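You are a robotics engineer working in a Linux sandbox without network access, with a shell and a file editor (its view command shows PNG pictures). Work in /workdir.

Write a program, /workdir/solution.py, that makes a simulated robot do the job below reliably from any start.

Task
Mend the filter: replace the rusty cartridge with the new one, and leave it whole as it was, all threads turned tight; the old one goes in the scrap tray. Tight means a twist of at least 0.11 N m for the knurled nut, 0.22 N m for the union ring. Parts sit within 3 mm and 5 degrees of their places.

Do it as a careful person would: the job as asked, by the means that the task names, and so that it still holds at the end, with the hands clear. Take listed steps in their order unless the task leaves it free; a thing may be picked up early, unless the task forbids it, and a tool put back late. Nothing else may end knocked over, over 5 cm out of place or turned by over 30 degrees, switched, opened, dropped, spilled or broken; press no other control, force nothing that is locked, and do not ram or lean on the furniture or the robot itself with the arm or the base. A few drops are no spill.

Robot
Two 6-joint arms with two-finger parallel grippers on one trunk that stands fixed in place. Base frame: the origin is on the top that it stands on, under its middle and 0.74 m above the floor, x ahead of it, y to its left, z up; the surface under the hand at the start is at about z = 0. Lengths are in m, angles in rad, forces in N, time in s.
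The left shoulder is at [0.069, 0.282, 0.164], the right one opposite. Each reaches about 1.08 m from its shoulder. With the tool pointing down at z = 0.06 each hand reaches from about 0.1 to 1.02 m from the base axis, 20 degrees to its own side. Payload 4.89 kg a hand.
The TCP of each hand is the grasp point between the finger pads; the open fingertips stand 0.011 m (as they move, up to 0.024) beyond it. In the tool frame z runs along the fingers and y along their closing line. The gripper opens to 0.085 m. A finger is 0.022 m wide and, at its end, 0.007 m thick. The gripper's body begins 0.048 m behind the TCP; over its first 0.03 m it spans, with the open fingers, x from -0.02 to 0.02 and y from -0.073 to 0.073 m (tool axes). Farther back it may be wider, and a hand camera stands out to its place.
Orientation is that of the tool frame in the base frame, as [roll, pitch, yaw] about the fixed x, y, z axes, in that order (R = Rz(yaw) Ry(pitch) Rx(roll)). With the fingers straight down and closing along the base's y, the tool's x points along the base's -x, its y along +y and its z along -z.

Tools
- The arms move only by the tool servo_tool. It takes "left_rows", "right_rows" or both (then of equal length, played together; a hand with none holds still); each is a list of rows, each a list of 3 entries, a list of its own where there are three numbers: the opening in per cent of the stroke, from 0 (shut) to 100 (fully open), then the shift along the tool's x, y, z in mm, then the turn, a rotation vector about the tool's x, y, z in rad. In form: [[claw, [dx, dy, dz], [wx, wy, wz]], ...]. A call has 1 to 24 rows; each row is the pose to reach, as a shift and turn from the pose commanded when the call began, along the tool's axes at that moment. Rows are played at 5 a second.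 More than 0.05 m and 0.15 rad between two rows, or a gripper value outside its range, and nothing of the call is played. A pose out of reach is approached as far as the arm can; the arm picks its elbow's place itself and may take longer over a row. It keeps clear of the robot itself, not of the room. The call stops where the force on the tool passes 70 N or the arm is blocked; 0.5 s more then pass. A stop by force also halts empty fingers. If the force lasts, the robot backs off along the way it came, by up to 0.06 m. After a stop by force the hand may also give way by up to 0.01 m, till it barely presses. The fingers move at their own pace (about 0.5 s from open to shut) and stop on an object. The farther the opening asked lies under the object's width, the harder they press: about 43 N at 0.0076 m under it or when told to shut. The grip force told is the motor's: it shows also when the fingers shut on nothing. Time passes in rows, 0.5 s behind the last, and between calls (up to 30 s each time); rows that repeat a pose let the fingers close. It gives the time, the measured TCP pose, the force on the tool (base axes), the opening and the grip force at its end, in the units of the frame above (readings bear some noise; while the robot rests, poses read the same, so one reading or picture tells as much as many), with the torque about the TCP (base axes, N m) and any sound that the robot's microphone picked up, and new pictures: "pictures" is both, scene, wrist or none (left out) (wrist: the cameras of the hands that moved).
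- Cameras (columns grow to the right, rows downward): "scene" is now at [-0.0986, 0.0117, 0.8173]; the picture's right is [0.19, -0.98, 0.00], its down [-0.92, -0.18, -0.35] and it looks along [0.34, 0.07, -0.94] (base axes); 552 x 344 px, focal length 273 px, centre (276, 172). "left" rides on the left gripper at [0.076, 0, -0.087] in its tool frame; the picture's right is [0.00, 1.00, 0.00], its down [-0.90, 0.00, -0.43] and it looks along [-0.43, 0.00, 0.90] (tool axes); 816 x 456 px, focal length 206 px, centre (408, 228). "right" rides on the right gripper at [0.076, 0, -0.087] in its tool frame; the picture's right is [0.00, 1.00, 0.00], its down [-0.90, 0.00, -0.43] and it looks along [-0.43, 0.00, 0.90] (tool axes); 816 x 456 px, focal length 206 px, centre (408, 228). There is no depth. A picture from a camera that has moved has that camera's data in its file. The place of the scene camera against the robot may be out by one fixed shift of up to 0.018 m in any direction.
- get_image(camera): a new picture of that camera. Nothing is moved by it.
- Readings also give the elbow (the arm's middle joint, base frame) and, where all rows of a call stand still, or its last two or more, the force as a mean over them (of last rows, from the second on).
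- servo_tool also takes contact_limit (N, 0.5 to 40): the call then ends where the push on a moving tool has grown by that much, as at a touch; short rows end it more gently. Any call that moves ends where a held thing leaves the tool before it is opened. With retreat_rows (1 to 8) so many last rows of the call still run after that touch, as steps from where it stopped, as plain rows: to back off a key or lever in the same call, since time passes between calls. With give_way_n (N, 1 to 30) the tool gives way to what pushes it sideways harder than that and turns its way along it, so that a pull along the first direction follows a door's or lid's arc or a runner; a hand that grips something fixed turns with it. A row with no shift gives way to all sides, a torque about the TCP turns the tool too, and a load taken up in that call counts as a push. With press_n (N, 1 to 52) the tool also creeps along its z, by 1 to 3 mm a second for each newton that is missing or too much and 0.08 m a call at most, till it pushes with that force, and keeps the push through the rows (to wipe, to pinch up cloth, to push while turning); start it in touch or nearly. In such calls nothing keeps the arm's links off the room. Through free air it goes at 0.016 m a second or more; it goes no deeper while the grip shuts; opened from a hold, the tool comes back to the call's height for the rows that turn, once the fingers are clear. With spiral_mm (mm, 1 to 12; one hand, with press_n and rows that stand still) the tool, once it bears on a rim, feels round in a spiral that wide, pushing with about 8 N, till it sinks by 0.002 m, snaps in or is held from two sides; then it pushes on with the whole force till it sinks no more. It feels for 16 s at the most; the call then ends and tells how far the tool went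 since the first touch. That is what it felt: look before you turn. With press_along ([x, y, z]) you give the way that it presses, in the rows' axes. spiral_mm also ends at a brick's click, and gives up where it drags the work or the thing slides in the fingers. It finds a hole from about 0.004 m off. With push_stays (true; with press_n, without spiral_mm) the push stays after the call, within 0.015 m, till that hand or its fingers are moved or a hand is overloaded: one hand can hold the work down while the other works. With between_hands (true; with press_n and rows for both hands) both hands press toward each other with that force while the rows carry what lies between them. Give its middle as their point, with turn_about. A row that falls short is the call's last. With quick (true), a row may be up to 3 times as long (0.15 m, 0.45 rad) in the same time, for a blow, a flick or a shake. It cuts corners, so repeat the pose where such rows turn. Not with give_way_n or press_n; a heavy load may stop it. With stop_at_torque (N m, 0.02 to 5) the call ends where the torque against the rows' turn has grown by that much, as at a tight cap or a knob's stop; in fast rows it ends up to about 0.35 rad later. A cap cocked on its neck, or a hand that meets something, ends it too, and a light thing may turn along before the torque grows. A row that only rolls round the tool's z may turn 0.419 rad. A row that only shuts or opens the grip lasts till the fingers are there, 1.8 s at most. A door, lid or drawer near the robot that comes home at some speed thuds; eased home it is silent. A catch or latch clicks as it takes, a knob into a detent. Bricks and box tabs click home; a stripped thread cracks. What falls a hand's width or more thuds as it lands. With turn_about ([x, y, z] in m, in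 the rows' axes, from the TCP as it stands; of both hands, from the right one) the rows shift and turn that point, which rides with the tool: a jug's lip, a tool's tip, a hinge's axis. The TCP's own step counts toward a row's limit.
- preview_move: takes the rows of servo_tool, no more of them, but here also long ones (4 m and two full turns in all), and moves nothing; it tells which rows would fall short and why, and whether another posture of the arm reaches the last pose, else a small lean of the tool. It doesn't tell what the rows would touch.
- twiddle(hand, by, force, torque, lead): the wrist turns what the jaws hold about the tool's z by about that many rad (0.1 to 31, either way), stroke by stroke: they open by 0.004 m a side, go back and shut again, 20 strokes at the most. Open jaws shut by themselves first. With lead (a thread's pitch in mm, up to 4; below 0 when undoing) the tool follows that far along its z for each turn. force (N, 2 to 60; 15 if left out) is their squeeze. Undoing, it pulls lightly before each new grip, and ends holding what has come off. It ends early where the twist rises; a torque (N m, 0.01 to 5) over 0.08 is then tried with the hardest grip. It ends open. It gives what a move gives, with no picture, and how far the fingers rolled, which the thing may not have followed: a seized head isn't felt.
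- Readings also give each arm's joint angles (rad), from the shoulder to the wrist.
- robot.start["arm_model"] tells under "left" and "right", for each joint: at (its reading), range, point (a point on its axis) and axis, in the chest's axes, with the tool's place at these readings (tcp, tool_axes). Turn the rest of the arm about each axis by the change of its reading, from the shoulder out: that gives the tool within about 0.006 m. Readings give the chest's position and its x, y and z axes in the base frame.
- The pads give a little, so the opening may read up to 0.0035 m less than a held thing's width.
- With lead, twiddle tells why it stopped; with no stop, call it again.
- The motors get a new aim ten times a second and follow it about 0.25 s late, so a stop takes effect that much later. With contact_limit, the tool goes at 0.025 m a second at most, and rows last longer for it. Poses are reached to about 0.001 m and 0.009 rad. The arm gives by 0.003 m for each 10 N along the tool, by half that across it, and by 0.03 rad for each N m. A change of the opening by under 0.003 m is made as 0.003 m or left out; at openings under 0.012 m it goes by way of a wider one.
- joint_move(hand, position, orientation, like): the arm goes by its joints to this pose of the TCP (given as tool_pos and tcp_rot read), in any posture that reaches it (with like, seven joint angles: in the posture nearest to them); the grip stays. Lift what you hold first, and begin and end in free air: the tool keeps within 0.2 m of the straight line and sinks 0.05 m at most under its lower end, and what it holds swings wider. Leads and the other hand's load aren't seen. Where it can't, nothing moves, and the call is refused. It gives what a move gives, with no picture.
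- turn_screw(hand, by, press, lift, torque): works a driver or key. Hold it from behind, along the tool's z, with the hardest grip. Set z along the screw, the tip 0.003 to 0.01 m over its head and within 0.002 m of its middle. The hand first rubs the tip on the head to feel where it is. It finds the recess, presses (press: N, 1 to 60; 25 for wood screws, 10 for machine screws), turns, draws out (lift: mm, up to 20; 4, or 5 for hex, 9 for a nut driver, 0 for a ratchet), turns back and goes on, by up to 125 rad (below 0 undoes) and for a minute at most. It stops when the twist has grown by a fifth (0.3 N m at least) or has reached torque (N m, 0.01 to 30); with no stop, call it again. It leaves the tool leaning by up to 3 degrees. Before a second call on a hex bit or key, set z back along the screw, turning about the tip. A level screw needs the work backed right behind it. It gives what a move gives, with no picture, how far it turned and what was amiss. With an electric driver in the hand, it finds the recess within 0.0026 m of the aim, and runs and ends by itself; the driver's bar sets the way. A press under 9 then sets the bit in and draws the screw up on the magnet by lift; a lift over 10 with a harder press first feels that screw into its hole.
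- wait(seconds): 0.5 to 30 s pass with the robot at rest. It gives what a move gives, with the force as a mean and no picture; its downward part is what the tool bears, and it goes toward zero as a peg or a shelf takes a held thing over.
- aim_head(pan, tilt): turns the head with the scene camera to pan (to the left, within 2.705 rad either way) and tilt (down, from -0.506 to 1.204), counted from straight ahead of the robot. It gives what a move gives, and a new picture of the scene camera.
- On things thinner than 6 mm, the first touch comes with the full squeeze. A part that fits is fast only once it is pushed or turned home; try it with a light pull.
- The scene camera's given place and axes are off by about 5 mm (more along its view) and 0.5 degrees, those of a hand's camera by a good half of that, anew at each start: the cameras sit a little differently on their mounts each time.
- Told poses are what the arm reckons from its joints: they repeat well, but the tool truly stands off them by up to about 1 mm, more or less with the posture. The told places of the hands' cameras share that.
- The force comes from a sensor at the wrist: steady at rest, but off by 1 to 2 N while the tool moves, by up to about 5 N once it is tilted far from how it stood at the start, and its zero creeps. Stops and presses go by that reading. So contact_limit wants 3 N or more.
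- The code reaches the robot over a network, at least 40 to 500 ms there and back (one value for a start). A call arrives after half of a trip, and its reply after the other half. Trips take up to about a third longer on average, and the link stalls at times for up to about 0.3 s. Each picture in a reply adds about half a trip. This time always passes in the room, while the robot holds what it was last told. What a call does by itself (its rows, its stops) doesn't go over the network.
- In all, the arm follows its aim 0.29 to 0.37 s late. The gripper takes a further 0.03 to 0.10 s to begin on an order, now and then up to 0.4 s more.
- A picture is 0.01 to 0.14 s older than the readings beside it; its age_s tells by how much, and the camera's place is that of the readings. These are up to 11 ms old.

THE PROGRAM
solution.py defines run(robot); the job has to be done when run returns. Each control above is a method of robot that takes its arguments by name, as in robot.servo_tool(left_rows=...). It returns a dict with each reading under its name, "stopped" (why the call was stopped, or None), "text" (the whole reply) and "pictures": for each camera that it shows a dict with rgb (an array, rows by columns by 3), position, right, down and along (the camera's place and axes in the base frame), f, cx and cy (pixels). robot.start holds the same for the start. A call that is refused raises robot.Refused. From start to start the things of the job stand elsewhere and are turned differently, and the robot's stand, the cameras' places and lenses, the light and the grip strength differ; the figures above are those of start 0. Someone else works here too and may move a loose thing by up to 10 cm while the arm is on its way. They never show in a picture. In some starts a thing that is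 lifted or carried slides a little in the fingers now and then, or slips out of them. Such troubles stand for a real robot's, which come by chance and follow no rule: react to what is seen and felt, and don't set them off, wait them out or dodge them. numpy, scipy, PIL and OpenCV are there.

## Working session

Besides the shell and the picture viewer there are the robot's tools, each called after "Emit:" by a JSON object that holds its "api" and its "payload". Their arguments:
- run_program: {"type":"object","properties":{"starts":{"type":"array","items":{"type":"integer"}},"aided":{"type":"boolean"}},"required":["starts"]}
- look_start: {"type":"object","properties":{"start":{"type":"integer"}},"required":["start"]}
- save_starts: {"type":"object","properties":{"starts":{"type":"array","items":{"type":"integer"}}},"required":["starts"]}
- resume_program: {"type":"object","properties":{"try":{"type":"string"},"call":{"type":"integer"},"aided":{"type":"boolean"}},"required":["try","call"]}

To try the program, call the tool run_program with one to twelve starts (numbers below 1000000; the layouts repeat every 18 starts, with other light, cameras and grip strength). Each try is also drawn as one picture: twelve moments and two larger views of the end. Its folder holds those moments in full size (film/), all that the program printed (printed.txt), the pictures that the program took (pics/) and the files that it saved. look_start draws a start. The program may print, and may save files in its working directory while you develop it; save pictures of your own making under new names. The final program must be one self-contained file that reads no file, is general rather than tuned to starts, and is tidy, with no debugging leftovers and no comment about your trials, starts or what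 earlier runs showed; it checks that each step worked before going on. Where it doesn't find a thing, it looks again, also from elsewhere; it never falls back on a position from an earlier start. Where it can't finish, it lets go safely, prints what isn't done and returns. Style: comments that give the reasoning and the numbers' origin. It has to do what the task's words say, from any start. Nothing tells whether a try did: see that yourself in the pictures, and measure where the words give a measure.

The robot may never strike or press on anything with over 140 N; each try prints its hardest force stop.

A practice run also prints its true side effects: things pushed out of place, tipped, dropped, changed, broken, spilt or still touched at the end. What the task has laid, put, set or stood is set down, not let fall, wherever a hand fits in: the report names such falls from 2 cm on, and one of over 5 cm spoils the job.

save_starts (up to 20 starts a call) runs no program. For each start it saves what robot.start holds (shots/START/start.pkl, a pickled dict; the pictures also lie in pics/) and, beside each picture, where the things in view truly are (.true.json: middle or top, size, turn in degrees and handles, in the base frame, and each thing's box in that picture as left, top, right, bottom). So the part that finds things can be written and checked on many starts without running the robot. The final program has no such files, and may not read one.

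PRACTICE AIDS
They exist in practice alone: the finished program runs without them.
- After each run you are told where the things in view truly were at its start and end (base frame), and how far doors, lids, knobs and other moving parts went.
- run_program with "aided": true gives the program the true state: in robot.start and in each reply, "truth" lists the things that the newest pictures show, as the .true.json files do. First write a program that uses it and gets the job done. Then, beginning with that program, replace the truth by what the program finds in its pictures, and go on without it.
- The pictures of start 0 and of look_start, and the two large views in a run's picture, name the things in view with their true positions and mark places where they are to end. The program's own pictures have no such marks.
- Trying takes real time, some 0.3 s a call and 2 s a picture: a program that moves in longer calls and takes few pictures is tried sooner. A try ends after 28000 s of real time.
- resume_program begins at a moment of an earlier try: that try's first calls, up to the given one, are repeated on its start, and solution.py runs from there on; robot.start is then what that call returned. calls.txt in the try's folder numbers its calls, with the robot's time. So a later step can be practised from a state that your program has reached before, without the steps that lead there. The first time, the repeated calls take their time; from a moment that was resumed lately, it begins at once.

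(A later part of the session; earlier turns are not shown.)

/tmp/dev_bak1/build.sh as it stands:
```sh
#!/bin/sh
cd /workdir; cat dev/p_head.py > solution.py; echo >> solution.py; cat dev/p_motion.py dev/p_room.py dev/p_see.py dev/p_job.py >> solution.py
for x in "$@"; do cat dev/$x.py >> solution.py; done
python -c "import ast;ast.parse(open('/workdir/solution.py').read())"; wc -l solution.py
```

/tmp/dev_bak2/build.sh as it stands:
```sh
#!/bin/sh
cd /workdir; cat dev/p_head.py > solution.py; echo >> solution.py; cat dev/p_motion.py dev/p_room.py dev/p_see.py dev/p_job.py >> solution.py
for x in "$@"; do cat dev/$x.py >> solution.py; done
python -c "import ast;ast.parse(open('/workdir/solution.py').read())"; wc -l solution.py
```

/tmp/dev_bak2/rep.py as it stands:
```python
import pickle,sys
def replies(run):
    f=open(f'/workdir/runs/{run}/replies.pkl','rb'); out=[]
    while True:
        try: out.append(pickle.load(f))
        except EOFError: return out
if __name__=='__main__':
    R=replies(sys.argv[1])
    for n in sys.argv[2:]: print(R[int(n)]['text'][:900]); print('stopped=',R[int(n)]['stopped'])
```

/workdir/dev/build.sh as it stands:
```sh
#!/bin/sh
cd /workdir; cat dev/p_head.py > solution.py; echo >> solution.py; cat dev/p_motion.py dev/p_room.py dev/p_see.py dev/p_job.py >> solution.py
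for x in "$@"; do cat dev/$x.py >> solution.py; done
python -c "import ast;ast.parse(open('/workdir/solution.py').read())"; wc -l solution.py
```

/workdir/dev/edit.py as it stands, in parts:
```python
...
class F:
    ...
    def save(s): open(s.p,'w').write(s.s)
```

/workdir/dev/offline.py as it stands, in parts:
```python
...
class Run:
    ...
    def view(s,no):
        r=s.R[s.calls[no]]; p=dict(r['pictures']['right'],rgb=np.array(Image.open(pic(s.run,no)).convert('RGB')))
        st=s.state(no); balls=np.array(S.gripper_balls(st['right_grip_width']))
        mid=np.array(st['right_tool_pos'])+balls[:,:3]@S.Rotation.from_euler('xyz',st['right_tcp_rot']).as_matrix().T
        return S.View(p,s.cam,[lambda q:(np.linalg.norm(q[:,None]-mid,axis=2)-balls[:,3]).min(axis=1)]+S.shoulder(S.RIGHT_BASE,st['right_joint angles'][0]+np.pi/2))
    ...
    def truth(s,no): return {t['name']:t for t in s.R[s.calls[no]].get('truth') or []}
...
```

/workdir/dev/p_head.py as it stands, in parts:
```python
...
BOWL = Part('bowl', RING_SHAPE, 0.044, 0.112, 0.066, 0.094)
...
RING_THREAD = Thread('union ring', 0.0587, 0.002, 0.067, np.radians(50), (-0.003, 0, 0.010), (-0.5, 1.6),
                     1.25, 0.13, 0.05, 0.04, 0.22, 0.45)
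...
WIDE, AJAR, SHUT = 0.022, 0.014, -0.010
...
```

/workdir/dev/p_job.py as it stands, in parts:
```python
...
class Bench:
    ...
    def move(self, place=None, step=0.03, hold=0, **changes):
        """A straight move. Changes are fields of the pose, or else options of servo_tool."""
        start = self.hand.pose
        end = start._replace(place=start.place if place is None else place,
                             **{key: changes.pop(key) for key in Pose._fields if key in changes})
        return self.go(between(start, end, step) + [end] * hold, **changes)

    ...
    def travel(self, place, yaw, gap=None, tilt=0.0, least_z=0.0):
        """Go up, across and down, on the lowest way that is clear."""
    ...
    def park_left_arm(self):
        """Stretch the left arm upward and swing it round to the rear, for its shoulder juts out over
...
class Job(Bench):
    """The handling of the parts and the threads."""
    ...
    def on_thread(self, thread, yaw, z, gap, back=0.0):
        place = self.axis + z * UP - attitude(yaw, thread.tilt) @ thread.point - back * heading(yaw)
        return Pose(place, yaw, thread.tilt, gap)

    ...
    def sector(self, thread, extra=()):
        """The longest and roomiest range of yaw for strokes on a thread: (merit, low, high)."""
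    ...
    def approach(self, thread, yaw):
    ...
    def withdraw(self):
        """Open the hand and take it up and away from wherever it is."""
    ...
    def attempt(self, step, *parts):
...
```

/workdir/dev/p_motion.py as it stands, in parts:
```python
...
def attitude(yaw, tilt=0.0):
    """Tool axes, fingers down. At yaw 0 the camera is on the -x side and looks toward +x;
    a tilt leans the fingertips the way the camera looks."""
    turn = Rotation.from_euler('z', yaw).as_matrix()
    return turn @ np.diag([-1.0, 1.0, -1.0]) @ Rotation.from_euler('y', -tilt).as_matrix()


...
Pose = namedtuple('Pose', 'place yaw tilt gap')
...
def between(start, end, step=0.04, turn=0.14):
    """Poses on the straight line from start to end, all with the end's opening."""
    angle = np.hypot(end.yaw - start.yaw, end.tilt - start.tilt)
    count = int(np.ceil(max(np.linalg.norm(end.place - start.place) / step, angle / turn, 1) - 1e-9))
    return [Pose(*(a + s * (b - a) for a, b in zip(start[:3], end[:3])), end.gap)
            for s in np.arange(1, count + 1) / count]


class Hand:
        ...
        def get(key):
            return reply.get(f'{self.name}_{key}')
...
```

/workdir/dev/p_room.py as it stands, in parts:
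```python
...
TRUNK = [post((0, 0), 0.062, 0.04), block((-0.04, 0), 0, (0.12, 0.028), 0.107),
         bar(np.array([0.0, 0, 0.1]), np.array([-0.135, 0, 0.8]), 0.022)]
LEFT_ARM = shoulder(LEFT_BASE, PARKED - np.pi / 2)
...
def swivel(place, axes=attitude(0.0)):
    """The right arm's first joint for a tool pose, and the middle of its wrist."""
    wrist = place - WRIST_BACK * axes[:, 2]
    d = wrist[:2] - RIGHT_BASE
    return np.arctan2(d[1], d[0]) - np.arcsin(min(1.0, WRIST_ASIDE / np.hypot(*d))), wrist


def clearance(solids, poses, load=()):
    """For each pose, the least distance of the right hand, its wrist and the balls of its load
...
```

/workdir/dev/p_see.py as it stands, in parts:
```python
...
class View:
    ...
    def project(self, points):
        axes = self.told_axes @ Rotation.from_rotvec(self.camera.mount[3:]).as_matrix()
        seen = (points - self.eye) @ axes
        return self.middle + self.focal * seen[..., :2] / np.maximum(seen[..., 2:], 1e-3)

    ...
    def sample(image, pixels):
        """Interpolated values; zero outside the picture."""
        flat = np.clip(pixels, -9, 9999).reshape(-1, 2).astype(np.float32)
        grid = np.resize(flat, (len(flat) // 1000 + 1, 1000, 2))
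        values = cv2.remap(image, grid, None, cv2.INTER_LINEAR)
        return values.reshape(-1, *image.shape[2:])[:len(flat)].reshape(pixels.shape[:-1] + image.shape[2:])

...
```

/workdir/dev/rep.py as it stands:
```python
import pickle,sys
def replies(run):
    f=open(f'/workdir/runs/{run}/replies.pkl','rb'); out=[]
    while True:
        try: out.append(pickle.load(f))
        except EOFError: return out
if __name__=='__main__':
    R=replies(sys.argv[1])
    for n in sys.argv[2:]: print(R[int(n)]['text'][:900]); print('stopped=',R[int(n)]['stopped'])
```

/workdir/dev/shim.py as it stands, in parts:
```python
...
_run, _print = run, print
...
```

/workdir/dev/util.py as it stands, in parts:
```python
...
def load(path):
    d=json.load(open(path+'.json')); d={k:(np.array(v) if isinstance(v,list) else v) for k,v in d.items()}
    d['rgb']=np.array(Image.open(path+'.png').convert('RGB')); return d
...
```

```bash
cd /workdir && cat dev/exp.py; cat > dev/exp.py <<'E'

def _run(robot):
    import pickle
    job = Job(robot); job.park_left_arm()
    job.travel(np.array([0.3, -0.05, 0.4]), 1.0, 0.06, least_z=0.4)
    h = job.hand; rng = np.random.default_rng(1); out = []
    while len(out) < 700:
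        place = rng.uniform([0.0, -0.45, 0.025], [0.62, 0.48, 0.3]); tilt = rng.choice([0, 0.785, -0.785, 0.87])
        yaw = swivel(place)[0] + rng.uniform(-2.85, 2.85)
        goal = Pose(place, yaw, tilt, 0.06)
        top = goal._replace(place=np.array([*place[:2], 0.32]))
        own = clearance([], [goal] + between(goal, top, 0.02)).min()
        c = [clearance(s, [goal] + between(goal, top, 0.02)).min() for s in (TRUNK, LEFT_ARM)]
        if min(c) < 0.0 or (min(c) > 0.04 and rng.random() > 0.1): continue
        poses = between(h.pose, top._replace(tilt=0.0), 0.2, 0.6) + between(top._replace(tilt=0.0), top, 0.2, 0.4)
        n = len(poses); poses += between(top, goal, 0.05)
        rows = [[70.0, (1000 * (p.place - h.aim) @ h.axes).tolist(), Rotation.from_matrix(h.axes.T @ attitude(p.yaw, p.tilt)).as_rotvec().tolist()] for p in poses]
        try: text = robot._r.preview_move(right_rows=rows)['text']
        except robot.Refused as e: text = 'REFUSED ' + str(e)
        out.append((tuple(goal), own, c, n, len(poses), text))
    pickle.dump(out, open('preview.pkl', 'wb'))
E
dev/build.sh shim exp
```

```text
def _run(robot):
    job = Job(robot); job.park_left_arm()
    _print(job.left.pos, job.left.joints)
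    robot.aim_head(pan=1.7, tilt=0.5)
1450 solution.py
```

Emit:
{"api": "run_program", "payload": {"starts": [3], "aided": true}}

```text
start 3: the program ran to its end; ended at 121 s after 703 calls; force stops 0; side effects: none; picture: runs/019_start3/film.png
truly, at the start (base frame, m): new cartridge middle [0.277, -0.047, 0.038], turned -71.0 degrees; end disc middle [0.19, 0.15, 0.15], turned -90.0 degrees; filter bowl middle [0.19, 0.15, 0.122], turned -90.0 degrees; knurled nut middle [0.19, 0.15, 0.161], turned -90.0 degrees; union ring middle [0.19, 0.15, 0.065], turned -90.0 degrees; rusty cartridge middle [0.19, 0.15, 0.109], turned -90.0 degrees; scrap tray top [0.21, -0.18, 0.004], turned -90.0 degrees; leaflet middle [0.409, 0.264, 0.133], turned -109.0 degrees
truly, at the end (base frame, m): new cartridge middle [0.277, -0.047, 0.038], turned -71.0 degrees; end disc middle [0.19, 0.15, 0.15], turned -90.0 degrees; filter bowl middle [0.19, 0.15, 0.122], turned -90.0 degrees; knurled nut middle [0.19, 0.15, 0.161], turned -90.0 degrees; union ring middle [0.19, 0.15, 0.065], turned -90.0 degrees; rusty cartridge middle [0.19, 0.15, 0.109], turned -90.0 degrees; scrap tray top [0.21, -0.18, 0.004], turned -90.0 degrees; scrap tray middle [0.21, -0.18, 0.013], turned -90.0 degrees
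end #3 t=10
```

```bash
cd /workdir && cat > /tmp/pv.py <<'E'
import pickle,re,collections,numpy as np
O=pickle.load(open('/workdir/runs/019_start3/preview.pkl','rb'))
print(O[0][-1][:400])
c=collections.Counter(); bad=[]
for g,own,cl,n,m,t in O:
    f=re.findall(r'row (\d+): ([^;)]+)',t)
    if t.startswith('REFUSED'): c['refused '+t[8:50]]+=1
    elif f:
        k=('way ' if int(f[0][0])<n else 'goal ')+re.sub(r'[\d.]+','',f[0][1]); c[k]+=1; bad.append((k,g,own,cl,int(f[0][0]),n,m,f[0][1]))
    else: c['ok']+=1
print(c)
for k in sorted({b[0] for b in bad}):
    B=sorted([b for b in bad if b[0]==k],key=lambda b:-min(b[3]))
    print(k)
    for b in B[:8]: print('  ',np.round(b[1][0],3),f'yaw{b[1][1]:.2f} tilt{b[1][2]:.2f} own{b[2]:.3f}',np.round(b[3],3),b[4:])
E
python /tmp/pv.py
```

```text
every row is in reach
Counter({'ok': 570, 'way joint  at its end ( is at the shoulder': 80, "goal the arm would meet the robot's body": 19, 'way the arm would meet the other arm': 14, "way the arm can't take that pose from this posture": 9, "way the arm would meet the robot's body": 7, 'goal the arm would meet the other arm': 1})
goal the arm would meet the other arm
   [0.216 0.25  0.243] yaw2.23 tilt-0.79 own0.003 [0.003 0.003] (5, 5, 7, 'the arm would meet the other arm')
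goal the arm would meet the robot's body
   [ 0.258 -0.413  0.175] yaw-0.44 tilt0.00 own0.025 [0.025 0.025] (6, 4, 7, "the arm would meet the robot's body")
   [ 0.256 -0.441  0.178] yaw-0.78 tilt0.00 own0.024 [0.024 0.024] (6, 4, 7, "the arm would meet the robot's body")
   [0.028 0.154 0.155] yaw-0.15 tilt0.79 own0.182 [0.021 0.122] (4, 4, 8, "the arm would meet the robot's body")
   [ 0.221 -0.314  0.17 ] yaw1.06 tilt0.00 own0.019 [0.019 0.019] (7, 3, 7, "the arm would meet the robot's body")
   [ 0.169 -0.328  0.134] yaw0.18 tilt-0.79 own0.016 [0.016 0.016] (7, 4, 8, "the arm would meet the robot's body")
   [0.011 0.284 0.033] yaw-0.14 tilt0.87 own0.068 [0.068 0.016] (11, 6, 12, "the arm would meet the robot's body")
   [0.008 0.318 0.032] yaw1.26 tilt0.79 own0.250 [0.011 0.016] (10, 5, 11, "the arm would meet the robot's body")
   [0.119 0.296 0.078] yaw3.33 tilt0.79 own0.028 [0.028 0.009] (11, 6, 11, "the arm would meet the robot's body")
way joint  at its end ( is at the shoulder
   [ 0.493 -0.218  0.133] yaw-2.35 tilt0.00 own0.266 [0.266 0.266] (6, 7, 11, 'joint 6 at its end (1 is at the shoulder')
   [ 0.481 -0.104  0.235] yaw-2.29 tilt0.00 own0.239 [0.239 0.239] (6, 7, 9, 'joint 6 at its end (1 is at the shoulder')
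   [ 0.435 -0.41   0.195] yaw-2.64 tilt0.79 own0.221 [0.221 0.221] (7, 9, 12, 'joint 6 at its end (1 is at the shoulder')
   [ 0.412 -0.348  0.156] yaw-2.85 tilt0.79 own0.218 [0.218 0.218] (6, 9, 13, 'joint 6 at its end (1 is at the shoulder')
   [ 0.387 -0.282  0.113] yaw-2.60 tilt0.87 own0.213 [0.213 0.213] (7, 10, 15, 'joint 6 at its end (1 is at the shoulder')
   [0.589 0.234 0.242] yaw0.76 tilt0.87 own0.184 [0.184 0.184] (3, 6, 8, 'joint 3 at its end (1 is at the shoulder')
   [ 0.604 -0.292  0.194] yaw-2.64 tilt-0.79 own0.176 [0.176 0.176] (7, 9, 12, 'joint 6 at its end (1 is at the shoulder')
   [ 0.587 -0.261  0.097] yaw-2.26 tilt-0.79 own0.163 [0.163 0.163] (6, 8, 13, 'joint 6 at its end (1 is at the shoulder')
way the arm can't take that pose from this posture
   [ 0.001 -0.426  0.276] yaw-2.17 tilt-0.79 own0.026 [0.026 0.026] (4, 8, 9, "the arm can't take that pose from this posture")
   [ 0.074 -0.289  0.254] yaw0.07 tilt0.79 own0.018 [0.018 0.018] (3, 4, 6, "the arm can't take that pose from this posture")
   [ 0.097 -0.313  0.257] yaw0.74 tilt-0.79 own0.016 [0.016 0.016] (2, 4, 6, "the arm can't take that pose from this posture")
   [ 0.104 -0.38   0.265] yaw-1.06 tilt0.79 own0.014 [0.014 0.014] (4, 6, 8, "the arm can't take that pose from this posture")
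   [ 0.092 -0.306  0.052] yaw-1.95 tilt0.87 own0.008 [0.008 0.008] (5, 8, 14, "the arm can't take that pose from this posture")
   [ 0.016 -0.309  0.033] yaw-0.60 tilt0.87 own0.006 [0.006 0.006] (3, 6, 12, "the arm can't take that pose from this posture")
   [ 0.046 -0.316  0.232] yaw1.42 tilt-0.79 own0.002 [0.002 0.002] (2, 4, 6, "the arm can't take that pose from this posture")
   [ 0.092 -0.406  0.275] yaw-1.14 tilt-0.79 own0.002 [0.002 0.002] (4, 6, 7, "the arm can't take that pose from this posture")
way the arm would meet the other arm
   [0.064 0.344 0.286] yaw1.33 tilt0.00 own0.046 [0.046 0.036] (3, 4, 5, 'the arm would meet the other arm')
   [0.117 0.384 0.283] yaw0.42 tilt0.87 own0.121 [0.121 0.034] (3, 6, 7, 'the arm would meet the other arm')
   [0.036 0.405 0.282] yaw1.66 tilt0.87 own0.202 [0.107 0.033] (3, 6, 7, 'the arm would meet the other arm')
   [0.069 0.366 0.28 ] yaw2.61 tilt0.87 own0.138 [0.138 0.03 ] (3, 6, 7, 'the arm would meet the other arm')
   [0.068 0.371 0.279] yaw1.69 tilt0.87 own0.232 [0.096 0.03 ] (3, 6, 7, 'the arm would meet the other arm')
   [0.072 0.426 0.279] yaw4.06 tilt-0.79 own0.131 [0.131 0.029] (6, 8, 9, 'the arm would meet the other arm')
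   [0.094 0.384 0.279] yaw-0.70 tilt-0.79 own0.135 [0.135 0.029] (3, 5, 6, 'the arm would meet the other arm')
   [0.076 0.343 0.273] yaw2.52 tilt0.79 own0.162 [0.162 0.023] (3, 5, 6, 'the arm would meet the other arm')
way the arm would meet the robot's body
   [ 0.209 -0.433  0.198] yaw-0.30 tilt-0.79 own0.039 [0.039 0.039] (3, 5, 8, "the arm would meet the robot's body")
   [0.033 0.128 0.26 ] yaw-0.33 tilt0.87 own0.164 [0.038 0.152] (5, 6, 8, "the arm would meet the robot's body")
   [ 0.19  -0.446  0.096] yaw-2.99 tilt0.79 own0.027 [0.027 0.027] (6, 9, 14, "the arm would meet the robot's body")
   [ 0.21  -0.379  0.201] yaw-0.54 tilt-0.79 own0.020 [0.02 0.02] (3, 5, 8, "the arm would meet the robot's body")
   [0.154 0.426 0.269] yaw1.74 tilt0.79 own0.155 [0.155 0.019] (3, 5, 7, "the arm would meet the robot's body")
   [ 0.107 -0.437  0.27 ] yaw-1.66 tilt-0.79 own0.017 [0.017 0.017] (4, 7, 8, "the arm would meet the robot's body")
   [ 0.186 -0.33   0.242] yaw-1.29 tilt-0.79 own0.006 [0.006 0.006] (5, 6, 8, "the arm would meet the robot's body")
```

```bash
cd /workdir && cat > /tmp/pv2.py <<'E'
import pickle,re,collections,numpy as np
O=pickle.load(open('/workdir/runs/019_start3/preview.pkl','rb'))
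for name,sel in (('own',lambda own,cl:own if own<=min(cl)+1e-9 else None),('trunk',lambda own,cl:cl[0] if cl[0]<min(own,cl[1]) else None),('left',lambda own,cl:cl[1] if cl[1]<min(own,cl[0]) else None)):
    T=collections.defaultdict(lambda:[0,0])
    for g,own,cl,n,m,t in O:
        v=sel(own,cl)
        if v is None or 'joint 6' in t: continue
        b=min(int(v*100),5); T[b][0]+=1; T[b][1]+='every row' not in t
    print(name,sorted(T.items()))
for g,own,cl,n,m,t in O:
    if 'joint' in t and 'joint 6' not in t: print(np.round(g[0],3),np.round(g[1:3],2),round(own,3),t[:130])
E
python /tmp/pv2.py
```

```text
own [(0, [76, 24]), (1, [55, 10]), (2, [64, 14]), (3, [54, 7]), (4, [6, 1]), (5, [155, 10])]
trunk [(0, [25, 0]), (1, [28, 1]), (2, [30, 1]), (3, [36, 1]), (4, [4, 0]), (5, [50, 0])]
left [(0, [16, 6]), (1, [20, 8]), (2, [22, 7]), (3, [19, 8]), (5, [9, 1])]
[0.183 0.44  0.125] [2.53 0.78] 0.046 right hand would fall short: row 3, 4 (row 3: joint 3 at its end (1 is at the shoulder); short by 0.053 m and 0.157 rad; another p
[0.21  0.412 0.261] [0.13 0.78] 0.045 right hand would fall short: row 3, 4, 5, 6, 7 (row 3: joint 3 at its end (1 is at the shoulder); short by 0.025 m and 0.035 rad; 
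[0.513 0.436 0.252] [0.67 0.78] 0.034 right hand would fall short: row 3, 4, 5 (row 3: joint 3 at its end (1 is at the shoulder); short by 0.158 m and 0.105 rad; anothe
[0.441 0.48  0.087] [1.62 0.78] 0.027 right hand would fall short: row 3, 4, 5 (row 3: joint 3 at its end (1 is at the shoulder); short by 0.17 m and 0.192 rad; another
[0.402 0.428 0.257] [ 3.37 -0.78] 0.029 right hand would fall short: row 4, 5, 6 (row 4: joint 3 at its end (1 is at the shoulder); short by 0.101 m and 0.471 rad; anothe
[0.377 0.368 0.167] [2.26 0.87] 0.08 right hand would fall short: row 3, 4 (row 3: joint 3 at its end (1 is at the shoulder); short by 0.026 m and 0.07 rad; another po
[0.307 0.421 0.251] [2.57 0.78] 0.004 right hand would fall short: row 3, 4, 5 (row 3: joint 3 at its end (1 is at the shoulder); short by 0.061 m and 0.192 rad; anothe
[0.585 0.451 0.115] [0.95 0.78] 0.003 right hand would fall short: row 2, 3, 4, 5 (row 2: joint 3 at its end (1 is at the shoulder); short by 0.016 m and 0.0 rad; anoth
[0.589 0.234 0.242] [0.76 0.87] 0.184 right hand would fall short: row 3 (row 3: joint 3 at its end (1 is at the shoulder); short by 0.018 m and 0.017 rad; another post
[0.408 0.421 0.049] [ 3.58 -0.78] 0.059 right hand would fall short: row 5, 6 (row 5: joint 3 at its end (1 is at the shoulder); short by 0.096 m and 0.489 rad; another p
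[0.537 0.283 0.284] [2.33 0.78] 0.013 right hand would fall short: row 3, 4 (row 3: joint 3 at its end (1 is at the shoulder); short by 0.025 m and 0.07 rad; another po
[0.567 0.304 0.058] [0.05 0.87] 0.074 right hand would fall short: row 3, 4 (row 3: joint 3 at its end (1 is at the shoulder); short by 0.066 m and 0.14 rad; another po
[0.465 0.462 0.193] [0.39 0.78] 0.002 right hand would fall short: row 3, 4, 5 (row 3: joint 3 at its end (1 is at the shoulder); short by 0.16 m and 0.192 rad; another
[0.566 0.358 0.151] [-1.24 -0.78] 0.024 right hand would fall short: row 4, 5, 6 (row 4: joint 3 at its end (1 is at the shoulder); short by 0.114 m and 0.506 rad; anothe
[0.561 0.47  0.145] [1.01 0.87] 0.013 right hand would fall short: row 2, 3, 4, 5, 6 (row 2: joint 3 at its end (1 is at the shoulder); short by 0.019 m and 0.0 rad; an
[0.29  0.478 0.163] [0.77 0.87] 0.075 right hand would fall short: row 3, 4 (row 3: joint 3 at its end (1 is at the shoulder); short by 0.118 m and 0.052 rad; another p
[0.418 0.361 0.075] [-1.33 -0.78] 0.118 right hand would fall short: row 4, 5 (row 4: joint 3 at its end (1 is at the shoulder); short by 0.038 m and 0.192 rad; another p
[0.424 0.353 0.036] [-0.12  0.78] 0.039 right hand would fall short: row 3, 4 (row 3: joint 3 at its end (1 is at the shoulder); short by 0.033 m and 0.087 rad; another p
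[0.403 0.479 0.293] [1.85 0.87] 0.038 right hand would fall short: row 3, 4, 5 (row 3: joint 3 at its end (1 is at the shoulder); short by 0.154 m and 0.244 rad; anothe
[0.258 0.458 0.043] [0.94 0.87] 0.113 right hand would fall short: row 3, 4, 12 (row 3: joint 3 at its end (1 is at the shoulder); short by 0.087 m and 0.0 rad; no clea
[0.595 0.301 0.072] [-1.89 -0.78] 0.11 right hand would fall short: row 5, 6 (row 5: joint 3 at its end (1 is at the shoulder); short by 0.082 m and 0.506 rad; another p
[0.6   0.257 0.074] [ 2.64 -0.78] 0.002 right hand would fall short: row 3, 4, 5 (row 3: joint 3 at its end (1 is at the shoulder); short by 0.046 m and 0.175 rad; anothe
[0.28  0.409 0.029] [0.79 0.87] 0.143 right hand would fall short: row 3 (row 3: joint 3 at its end (1 is at the shoulder); short by 0.038 m and 0.017 rad; another post
[0.51  0.284 0.24 ] [-0.02  0.78] 0.092 right hand would fall short: row 3 (row 3: joint 3 at its end (1 is at the shoulder); short by 0.012 m and 0.035 rad; another post
[0.253 0.408 0.102] [1.82 0.87] 0.16 right hand would fall short: row 3 (row 3: joint 3 at its end (1 is at the shoulder); short by 0.03 m and 0.052 rad; another postu
[0.603 0.306 0.202] [ 3.11 -0.78] 0.036 right hand would fall short: row 4, 5 (row 4: joint 3 at its end (1 is at the shoulder); short by 0.09 m and 0.401 rad; another po
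[0.472 0.456 0.194] [-1.55 -0.78] 0.035 right hand would fall short: row 4, 5, 6, 7 (row 4: joint 3 at its end (1 is at the shoulder); short by 0.051 m and 0.227 rad; ano
[0.539 0.413 0.071] [ 3.6  -0.78] 0.028 right hand would fall short: row 4, 5, 6, 7 (row 4: joint 3 at its end (1 is at the shoulder); short by 0.045 m and 0.209 rad; ano
[0.59  0.305 0.137] [-0.13  0.87] 0.037 right hand would fall short: row 3, 4, 5 (row 3: joint 3 at its end (1 is at the shoulder); short by 0.079 m and 0.175 rad; anothe
[0.412 0.475 0.031] [-1.29 -0.78] 0.023 right hand would fall short: row 3, 4, 5, 6 (row 3: joint 3 at its end (1 is at the shoulder); short by 0.018 m and 0.07 rad; anot
[0.608 0.384 0.147] [1.38 0.87] 0.047 right hand would fall short: row 3, 4, 5 (row 3: joint 3 at its end (1 is at the shoulder); short by 0.164 m and 0.105 rad; anothe
[0.286 0.424 0.196] [0.07 0.87] 0.031 right hand would fall short: row 3, 4, 5, 6, 7, 8, 9 (row 3: joint 3 at its end (1 is at the shoulder); short by 0.056 m and 0.105
[0.495 0.416 0.205] [1.3  0.78] 0.073 right hand would fall short: row 3, 4 (row 3: joint 3 at its end (1 is at the shoulder); short by 0.129 m and 0.07 rad; another po
[0.388 0.363 0.221] [2.56 0.78] 0.007 right hand would fall short: row 3, 4 (row 3: joint 3 at its end (1 is at the shoulder); short by 0.026 m and 0.087 rad; another p
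[0.199 0.456 0.272] [1.54 0.78] 0.127 right hand would fall short: row 3, 4 (row 3: joint 3 at its end (1 is at the shoulder); short by 0.073 m and 0.087 rad; another p
[0.603 0.331 0.087] [-0.04  0.87] 0.022 right hand would fall short: row 3, 4, 5 (row 3: joint 3 at its end (1 is at the shoulder); short by 0.114 m and 0.244 rad; anothe
[0.5   0.332 0.033] [-0.91 -0.78] 0.028 right hand would fall short: row 4, 5 (row 4: joint 3 at its end (1 is at the shoulder); short by 0.051 m and 0.227 rad; another p
[0.589 0.433 0.092] [1.5  0.87] 0.012 right hand would fall short: row 2, 3, 4, 5, 6 (row 2: joint 3 at its end (1 is at the shoulder); short by 0.007 m and 0.0 rad; an
[0.554 0.302 0.119] [-0.42  0.87] 0.003 right hand would fall short: row 3, 4, 5 (row 3: joint 3 at its end (1 is at the shoulder); short by 0.056 m and 0.175 rad; anothe
[0.358 0.412 0.092] [1.27 0.78] 0.131 right hand would fall short: row 3, 4 (row 3: joint 3 at its end (1 is at the shoulder); short by 0.067 m and 0.035 rad; another p
[0.419 0.453 0.134] [2.03 0.87] 0.03 right hand would fall short: row 3, 4, 5 (row 3: joint 3 at its end (1 is at the shoulder); short by 0.132 m and 0.262 rad; anothe
[0.276 0.437 0.108] [-0.68 -0.78] 0.025 right hand would fall short: row 3, 4 (row 3: joint 3 at its end (1 is at the shoulder); short by 0.069 m and 0.227 rad; another p
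[0.264 0.416 0.186] [ 3.6  -0.78] 0.09 right hand would fall short: row 5, 6 (row 5: joint 3 at its end (1 is at the shoulder); short by 0.041 m and 0.209 rad; another p
[0.347 0.386 0.088] [0.21 0.78] 0.074 right hand would fall short: row 3, 4 (row 3: joint 3 at its end (1 is at the shoulder); short by 0.035 m and 0.052 rad; another p
[0.4   0.429 0.248] [1.31 0.78] 0.101 right hand would fall short: row 3, 4 (row 3: joint 3 at its end (1 is at the shoulder); short by 0.101 m and 0.07 rad; another po
[0.483 0.359 0.064] [2.31 0.78] 0.005 right hand would fall short: row 3, 4, 5 (row 3: joint 3 at its end (1 is at the shoulder); short by 0.068 m and 0.192 rad; anothe
[0.214 0.41  0.066] [-0.8  -0.78] 0.094 right hand would fall short: row 4 (row 4: joint 3 at its end (1 is at the shoulder); short by 0.021 m and 0.07 rad; another postu
[0.283 0.382 0.179] [ 3.2  -0.78] 0.062 right hand would fall short: row 4 (row 4: joint 3 at its end (1 is at the shoulder); short by 0.008 m and 0.035 rad; another post
[0.616 0.406 0.132] [1.13 0.78] 0.023 right hand would fall short: row 3, 4, 5 (row 3: joint 3 at its end (1 is at the shoulder); short by 0.188 m and 0.052 rad; anothe
```

```bash
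cd /workdir && cat dev/pic.py dev/mont.py && grep -n 'leaning_grip\|= bowl\|picture' runs/017_start5/log.txt | sed 's/  */ /g' | cut -c1-140 | grep -B1 -A1 'leaning_grip' | grep -v '^--' | head -40; python - <<'E'
import sys; sys.path.insert(0,'/workdir/dev')
from rep import replies
for run in ('017_start4','017_start5','017_start6'):
    R=replies(run); last=None
    for i,r in enumerate(R):
        T={t['name']:t for t in r.get('truth') or []}
        if 'filter bowl' in T and 'union ring' in T and T['filter bowl']['tilt']>30:
            k=(tuple(T['filter bowl']['centre']),tuple(T['union ring']['centre']))
            if k!=last: print(run,i,T['filter bowl']['centre'],T['filter bowl']['tilt'],T['union ring']['centre'],T['union ring']['tilt'])
            last=k
E
```

```text
import glob,sys
def pic(run,no): return sorted(glob.glob(f'/workdir/runs/{run}/pics/*right.png'))[no]
if __name__=='__main__': print(' '.join(pic(sys.argv[1],int(n)) for n in sys.argv[2:]))
import sys
from PIL import Image, ImageDraw
# mont.py out cols scale [crop=x0,y0,x1,y1] files...
out, cols, sc = sys.argv[1], int(sys.argv[2]), float(sys.argv[3]); fs = sys.argv[4:]
crop=None; rot=False
while '=' in fs[0]:
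    k,v=fs[0].split('='); fs=fs[1:]
    if k=='crop': crop=tuple(map(int,v.split(',')))
    if k=='rot': rot=True
ims=[]
for f in fs:
    im=Image.open(f).convert('RGB')
    if crop: im=im.crop(crop)
    if rot: im=im.rotate(180)
    im=im.resize((int(im.width*sc),int(im.height*sc)),Image.LANCZOS)
    ImageDraw.Draw(im).text((2,2),'/'.join(f.split('/')[-3:]).replace('pics/',''),fill=(255,255,0)); ims.append(im)
w=max(i.width for i in ims); h=max(i.height for i in ims)
W=Image.new('RGB',(w*cols,h*((len(ims)+cols-1)//cols)))
for i,im in enumerate(ims): W.paste(im,((i%cols)*w,(i//cols)*h))
W.save(out)
214: = bowl [273.3 -29.7 29.4] 1.23 LYING [0.87 -0.50 -0.00] err [0.3 1.3 0.4] (truth#119 tilt 90)
215: leaning_grip(bowl) -> (([337.6 -66.8 34.2],2.6180,0.7854,0.0660),-0.7854,0) 
235: #132 picture 21
286: = bowl [327.2 53.9 29.4] 1.07 LYING [-0.71 0.71 0.00] err [0.2 0.9 0.4] (truth#151 tilt 90)
287: leaning_grip(bowl) -> (([279.9 101.1 35.7],2.3562,0.3927,0.0660),0.3927,1) 
303: #160 picture 29
326: = bowl [327.3 52.2 29.4] 1.10 LYING [0.71 -0.71 -0.00] err [0.3 1.2 0.4] (truth#168 tilt 90)
327: leaning_grip(bowl) -> (([376.4 3.2 36.2],-0.7854,0.0000,0.0660),0.0000,1) 
349: #181 picture 34
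360: = bowl [266.5 -30.5 29.4] 1.19 LYING [-0.71 0.71 0.00] err [0.5 1.5 0.4] (truth#187 tilt 90)
361: leaning_grip(bowl) -> (([219.2 16.8 35.7],2.3562,0.3927,0.0660),0.3927,1) 
377: #196 picture 38
405: = bowl [266.1 -30.1 29.4] 1.09 LYING [-0.71 0.71 0.00] err [0.1 1.9 0.4] (truth#206 tilt 90)
406: leaning_grip(bowl) -> (([220.4 15.5 34.2],-0.7854,-0.7854,0.0660),-0.7854,-1) 
423: #216 picture 44
453: = bowl [265.9 -30.2 29.4] 1.11 LYING [-0.71 0.71 0.00] err [-0.1 1.8 0.4] (truth#226 tilt 90)
454: leaning_grip(bowl) -> (([218.7 17.1 35.7],2.3562,0.3927,0.0660),0.3927,1) 
470: #235 picture 50
498: = bowl [266.1 -30.2 29.4] 1.09 LYING [-0.71 0.71 0.00] err [0.1 1.8 0.4] (truth#245 tilt 90)
499: leaning_grip(bowl) -> (([220.4 15.5 34.2],-0.7854,-0.7854,0.0660),-0.7854,-1) 
515: #254 picture 56
538: = bowl [266.1 -30.1 29.4] 1.10 LYING [-0.71 0.71 0.00] err [0.1 1.9 0.4] (truth#262 tilt 90)
539: leaning_grip(bowl) -> (([220.4 15.6 34.2],2.3562,0.7854,0.0660),0.7854,1) 
556: #272 picture 61
586: = bowl [266.0 -30.1 29.4] 1.11 LYING [-0.71 0.71 0.00] err [-0.0 1.9 0.4] (truth#282 tilt 90)
587: leaning_grip(bowl) -> (([218.7 17.2 35.7],2.3562,0.3927,0.0660),0.3927,1) 
603: #291 picture 67
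631: = bowl [266.1 -30.1 29.4] 1.11 LYING [-0.71 0.71 0.00] err [0.1 1.9 0.4] (truth#301 tilt 90)
632: leaning_grip(bowl) -> (([220.4 15.6 34.2],2.3562,0.7854,0.0660),0.7854,1) 
017_start4 107 [0.273, 0.064, 0.028] 98 [0.259, 0.073, 0.029] 90
017_start5 98 [0.315, -0.052, 0.025] 95 [0.274, -0.03, 0.029] 91
017_start5 99 [0.315, -0.052, 0.025] 95 [0.273, -0.031, 0.029] 90
017_start5 122 [0.312, -0.054, 0.025] 95 [0.272, -0.031, 0.029] 90
017_start5 123 [0.312, -0.053, 0.066] 95 [0.269, -0.029, 0.069] 96
017_start5 138 [0.327, 0.054, 0.028] 88 [0.328, 0.053, 0.029] 90
017_start5 139 [0.327, 0.054, 0.028] 88 [0.327, 0.053, 0.029] 90
017_start5 154 [0.333, 0.045, 0.028] 98 [0.327, 0.051, 0.029] 90
017_start5 171 [0.333, 0.047, 0.028] 98 [0.328, 0.052, 0.029] 90
017_start5 172 [0.333, 0.047, 0.068] 98 [0.329, 0.051, 0.067] 87
017_start5 173 [0.268, -0.034, 0.13] 98 [0.265, -0.03, 0.129] 87
017_start5 174 [0.268, -0.034, 0.035] 97 [0.265, -0.03, 0.033] 86
017_start5 175 [0.269, -0.034, 0.029] 99 [0.266, -0.032, 0.029] 90
017_start5 176 [0.268, -0.034, 0.029] 97 [0.266, -0.032, 0.029] 90
017_start5 248 [0.268, -0.035, 0.029] 97 [0.266, -0.032, 0.029] 90
017_start6 224 [0.288, 0.059, 0.028] 98 [0.28, 0.065, 0.029] 90
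017_start6 256 [0.288, 0.06, 0.028] 98 [0.281, 0.065, 0.029] 90
017_start6 257 [0.287, 0.055, 0.028] 98 [0.281, 0.06, 0.03] 94
017_start6 258 [0.287, 0.055, 0.028] 98 [0.279, 0.061, 0.029] 90
017_start6 274 [0.288, 0.054, 0.028] 96 [0.279, 0.059, 0.029] 91
017_start6 275 [0.288, 0.054, 0.068] 96 [0.282, 0.058, 0.066] 85
017_start6 276 [0.325, -0.055, 0.132] 96 [0.324, -0.048, 0.131] 85
017_start6 277 [0.325, -0.055, 0.037] 96 [0.324, -0.048, 0.036] 85
017_start6 278 [0.325, -0.056, 0.03] 94 [0.324, -0.051, 0.029] 90
017_start6 279 [0.325, -0.058, 0.028] 98 [0.324, -0.051, 0.029] 90
017_start6 294 [0.327, -0.055, 0.028] 98 [0.325, -0.048, 0.029] 90
017_start6 295 [0.326, -0.056, 0.068] 98 [0.325, -0.05, 0.067] 87
```

```bash
cd /workdir && python - <<'E'
import sys; sys.path.insert(0,'dev')
from offline import *
import cv2
tiles=[]
for run,nos in (('017_start4',(14,15,16,17)),('017_start5',(17,18,19,20)),('017_start5',(25,26,27,28)),('017_start5',(34,35,36,37))):
    r=Run(run); row=[]
    for no in nos:
        v=r.view(no); T=r.truth(no)
        if 'union ring' not in T: row.append(np.zeros((200,360,3),np.uint8)); continue
        c=np.array(T['union ring']['centre']); b=np.array(T['filter bowl']['centre']); w=(b-c)*[1,1,0]; w/=np.linalg.norm(w)
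        side=np.cross(S.UP,w)
        g=c+np.linspace(-.11,.11,360)[None,:,None]*w+np.linspace(.061,-.061,200)[:,None,None]*side
        row.append(v.sample(v.rgb,v.project(g)).astype(np.uint8))
    tiles.append(np.hstack(row))
Image.fromarray(np.vstack(tiles)).save('/tmp/m.png')
E
```

```text
(no output)
```

View /tmp/m.png

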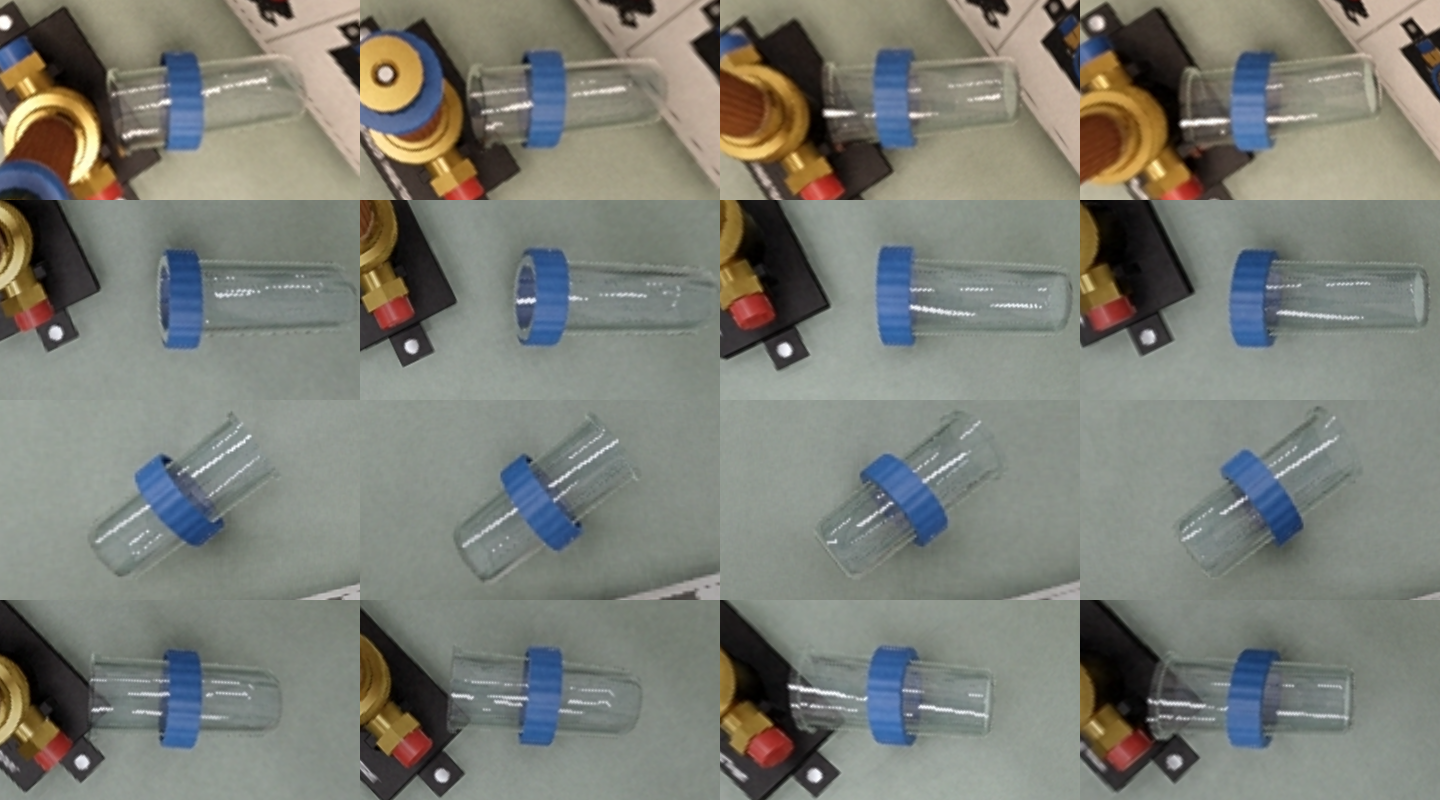

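```bash
cd /workdir && for r in 017_start5 017_start6; do grep -A6 'leaning_grip' runs/$r/log.txt | grep 'leaning\| r2 ' | sed 's/  */ /g' | cut -c1-120; done | head -40; grep -h -A8 'lift_off(bowl' runs/016_start3[1-5]/log.txt | grep -o 'w4[0-9.]*/[0-9]*' | head
```

```text
 leaning_grip(bowl) -> (([337.6 -66.8 34.2],2.6180,0.7854,0.0660),-0.7854,0) 
 #122 t243.9 r2 p[337.3 -67.5 34.3] yaw2.617 tilt0.782 w43.5/33 F[0.9 1.3 -0.3] Tz0.130 
 #123 t245.1 r2 p[336.9 -66.8 74.3] yaw2.617 tilt0.782 w43.5/33 F[1.2 0.6 -1.5] Tz0.090 
 leaning_grip(bowl) -> (([279.9 101.1 35.7],2.3562,0.3927,0.0660),0.3927,1) 
 #154 t296.3 r2 p[279.9 101.5 35.8] yaw2.353 tilt0.395 w34.4/0 F[0.7 0.4 0.0] Tz0.050 
 leaning_grip(bowl) -> (([376.4 3.2 36.2],-0.7854,0.0000,0.0660),0.0000,1) 
 #171 t327.8 r2 p[376.4 2.7 36.4] yaw-0.789 tilt0.002 w41.3/21 F[-0.7 -0.7 1.3] Tz0.010 
 #172 t328.9 r2 p[376.4 3.3 76.7] yaw-0.789 tilt0.001 w41.3/21 F[-1.1 -0.8 -0.2] Tz0.000 
 leaning_grip(bowl) -> (([219.2 16.8 35.7],2.3562,0.3927,0.0660),0.3927,1) 
 #190 t358.6 r2 p[220.5 15.8 61.8] yaw2.356 tilt0.393 w34.4/2 F[0.8 -5.5 11.5] Tz0.100 
 leaning_grip(bowl) -> (([220.4 15.5 34.2],-0.7854,-0.7854,0.0660),-0.7854,-1) 
 #209 t399.1 r2 p[214.8 6.0 62.6] yaw-0.765 tilt0.783 w40.8/24 F[-15.9 -35.4 16.4] Tz0.840 
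 #210 t400.8 r2 p[219.9 15.3 100.3] yaw-0.789 tilt0.785 w34.4/0 F[1.2 1.4 -1.2] Tz0.180 
 leaning_grip(bowl) -> (([218.7 17.1 35.7],2.3562,0.3927,0.0660),0.3927,1) 
 #229 t435.3 r2 p[219.5 16.7 62.4] yaw2.358 tilt0.396 w35.2/2 F[0.8 -5.5 11.1] Tz0.110 
 leaning_grip(bowl) -> (([220.4 15.5 34.2],-0.7854,-0.7854,0.0660),-0.7854,-1) 
 #248 t473.2 r2 p[221.8 14.0 62.1] yaw-0.783 tilt0.782 w34.4/2 F[-11.9 -28.8 14.7] Tz0.300 
 leaning_grip(bowl) -> (([220.4 15.6 34.2],2.3562,0.7854,0.0660),0.7854,1) 
 #265 t504.9 r2 p[214.8 6.0 62.4] yaw2.374 tilt0.785 w40.8/23 F[-14.4 -32.0 14.5] Tz0.740 
 #266 t506.0 r2 p[220.2 15.9 100.3] yaw2.353 tilt0.787 w34.4/0 F[2.1 1.9 -1.6] Tz0.280 
 leaning_grip(bowl) -> (([218.7 17.2 35.7],2.3562,0.3927,0.0660),0.3927,1) 
 #285 t540.6 r2 p[220.7 17.1 61.7] yaw2.358 tilt0.391 w35.2/2 F[0.8 -4.8 10.8] Tz0.150 
 leaning_grip(bowl) -> (([220.4 15.6 34.2],2.3562,0.7854,0.0660),0.7854,1) 
 #304 t575.9 r2 p[221.2 13.4 62.7] yaw2.363 tilt0.782 w32.0/5 F[-11.5 -27.8 12.2] Tz0.400 
 leaning_grip(bowl) -> (([221.5 98.8 35.7],2.6180,0.3927,0.0660),0.3927,1) 
 #240 t418.5 r2 p[221.7 99.2 35.6] yaw2.613 tilt0.396 w34.4/0 F[-1.6 -1.2 -1.4] Tz-0.080 
 leaning_grip(bowl) -> (([223.4 97.5 34.2],2.6180,0.7854,0.0660),0.7854,1) 
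 #257 t446.0 r2 p[223.2 97.3 45.5] yaw2.617 tilt0.786 w34.4/0 F[-2.2 -2.6 -2.0] Tz-0.310 
 leaning_grip(bowl) -> (([222.8 93.5 34.2],-0.5236,-0.7854,0.0660),-0.7854,-1) 
 #274 t477.7 r2 p[222.3 92.4 34.4] yaw-0.520 tilt0.784 w44.0/24 F[-5.0 -6.8 -3.0] Tz-0.220 
 #275 t478.9 r2 p[222.4 93.1 74.3] yaw-0.525 tilt0.787 w44.0/20 F[-2.7 -2.7 -4.7] Tz-0.370 
 leaning_grip(bowl) -> (([342.8 -121.9 34.2],-1.3090,-0.7854,0.0660),0.7854,0) 
 #294 t516.9 r2 p[343.3 -121.9 34.2] yaw-1.313 tilt0.783 w42.0/38 F[-3.5 -1.3 -1.5] Tz-0.330 
 #295 t518.1 r2 p[342.8 -122.1 73.9] yaw-1.312 tilt0.782 w42.0/38 F[-3.8 -0.7 -2.9] Tz-0.340 
w43.5/25
w43.5/25
w43.5/24
w43.6/25
w43.6/26
w43.6/33
```

```bash
cd /workdir && cat > dev/exp.py <<'E'

def _run(robot):
    job = Job(robot); job.park_left_arm(); job.attempt(job.survey)
    _, low, high = job.sector(RING_THREAD); yaw = (low + high) / 2
    job.approach(RING_THREAD, yaw); out = []
    for s in (0.025, 0.04, 0.055, 0.07, 0.085, 0.095, 0.105):
        job.move(job.on_thread(RING_THREAD, yaw, BOWL.seat + s, 0).place, gap=0.06)
        job.move(gap=BOWL.width + SHUT, hold=1, loaded=True); out.append(f'{s}:{job.hand.width * 1000:.1f}')
        job.move(gap=0.06, hold=1)
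    job.withdraw(); _print(*out)
E
dev/build.sh shim exp
```

```text
1439 solution.py
```

Emit:
{"api": "run_program", "payload": {"starts": [3,6], "aided": true}}

```text
start 3: the program ran to its end; ended at 71 s after 43 calls; force stops 0; side effects: none; picture: runs/020_start3/film.png
truly, at the start (base frame, m): new cartridge middle [0.277, -0.047, 0.038], turned -71.0 degrees; end disc middle [0.19, 0.15, 0.15], turned -90.0 degrees; filter bowl middle [0.19, 0.15, 0.122], turned -90.0 degrees; knurled nut middle [0.19, 0.15, 0.161], turned -90.0 degrees; union ring middle [0.19, 0.15, 0.065], turned -90.0 degrees; rusty cartridge middle [0.19, 0.15, 0.109], turned -90.0 degrees; scrap tray top [0.21, -0.18, 0.004], turned -90.0 degrees; leaflet middle [0.409, 0.264, 0.133], turned -109.0 degrees
truly, at the end (base frame, m): new cartridge middle [0.277, -0.047, 0.038], turned -71.0 degrees; end disc middle [0.19, 0.15, 0.15], turned -90.0 degrees; filter bowl middle [0.19, 0.15, 0.122], turned -90.0 degrees; knurled nut middle [0.19, 0.15, 0.161], turned -90.0 degrees; union ring middle [0.19, 0.15, 0.065], turned -90.0 degrees; rusty cartridge middle [0.19, 0.15, 0.109], turned -90.0 degrees; scrap tray top [0.21, -0.18, 0.004], turned -90.0 degrees; leaflet middle [0.409, 0.264, 0.133], turned -109.0 degrees; scrap tray middle [0.21, -0.18, 0.013], turned -90.0 degrees
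0.025:45.0 0.04:44.3 0.055:44.3 0.07:44.0 0.085:43.7 0.095:43.1 0.105:43.1
end #43 t=71

start 6: the program ran to its end; ended at 76 s after 43 calls; force stops 0; side effects: none; picture: runs/020_start6/film.png
truly, at the start (base frame, m): new cartridge middle [0.196, -0.003, 0.038], turned -21.0 degrees; end disc middle [0.19, 0.15, 0.15], turned -90.0 degrees; filter bowl middle [0.19, 0.15, 0.122], turned -90.0 degrees; knurled nut middle [0.19, 0.15, 0.161], turned -90.0 degrees; union ring middle [0.19, 0.15, 0.065], turned -90.0 degrees; rusty cartridge middle [0.19, 0.15, 0.109], turned -90.0 degrees; scrap tray top [0.165, -0.129, 0.004], turned 158.0 degrees; leaflet middle [0.479, 0.144, 0.133], turned -71.0 degrees
truly, at the end (base frame, m): new cartridge middle [0.196, -0.003, 0.038], turned -21.0 degrees; end disc middle [0.19, 0.15, 0.15], turned -90.0 degrees; filter bowl middle [0.19, 0.15, 0.122], turned -90.0 degrees; knurled nut middle [0.19, 0.15, 0.161], turned -90.0 degrees; union ring middle [0.19, 0.15, 0.065], turned -90.0 degrees; rusty cartridge middle [0.19, 0.15, 0.109], turned -90.0 degrees; scrap tray top [0.165, -0.129, 0.004], turned 158.0 degrees; leaflet middle [0.479, 0.144, 0.133], turned -71.0 degrees; scrap tray middle [0.165, -0.129, 0.013], turned 158.0 degrees
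0.025:44.4 0.04:44.4 0.055:44.0 0.07:43.6 0.085:43.2 0.095:43.2 0.105:42.8
end #43 t=76
```

```bash
cd /workdir && python - <<'E'
import re,glob,collections,numpy as np
W=collections.defaultdict(list)
for f in glob.glob('runs/01[5-7]*/log.txt'):
    for l in open(f):
        m=re.search(r' w([\d.]+)/(\d+)',l)
        if m and int(m[2])>15:
            w=float(m[1]); k=min((22.5,29.7,33,44,58.7),key=lambda x:abs(x-w)); W[k].append(w)
for k,v in sorted(W.items()): print(k,len(v),np.percentile(v,[0,0.5,5,50,95,99.5,100]).round(1))
E
```

```text
22.5 1132 [21.9 22.  22.2 22.4 22.9 22.9 22.9]
29.7 404 [27.  27.7 28.8 29.5 30.1 30.1 30.1]
33 249 [32.4 32.4 32.5 33.5 33.7 33.7 33.7]
44 333 [40.8 40.8 42.4 43.6 43.7 44.  44.4]
58.7 2028 [58.2 58.2 58.3 58.8 58.9 58.9 58.9]
```

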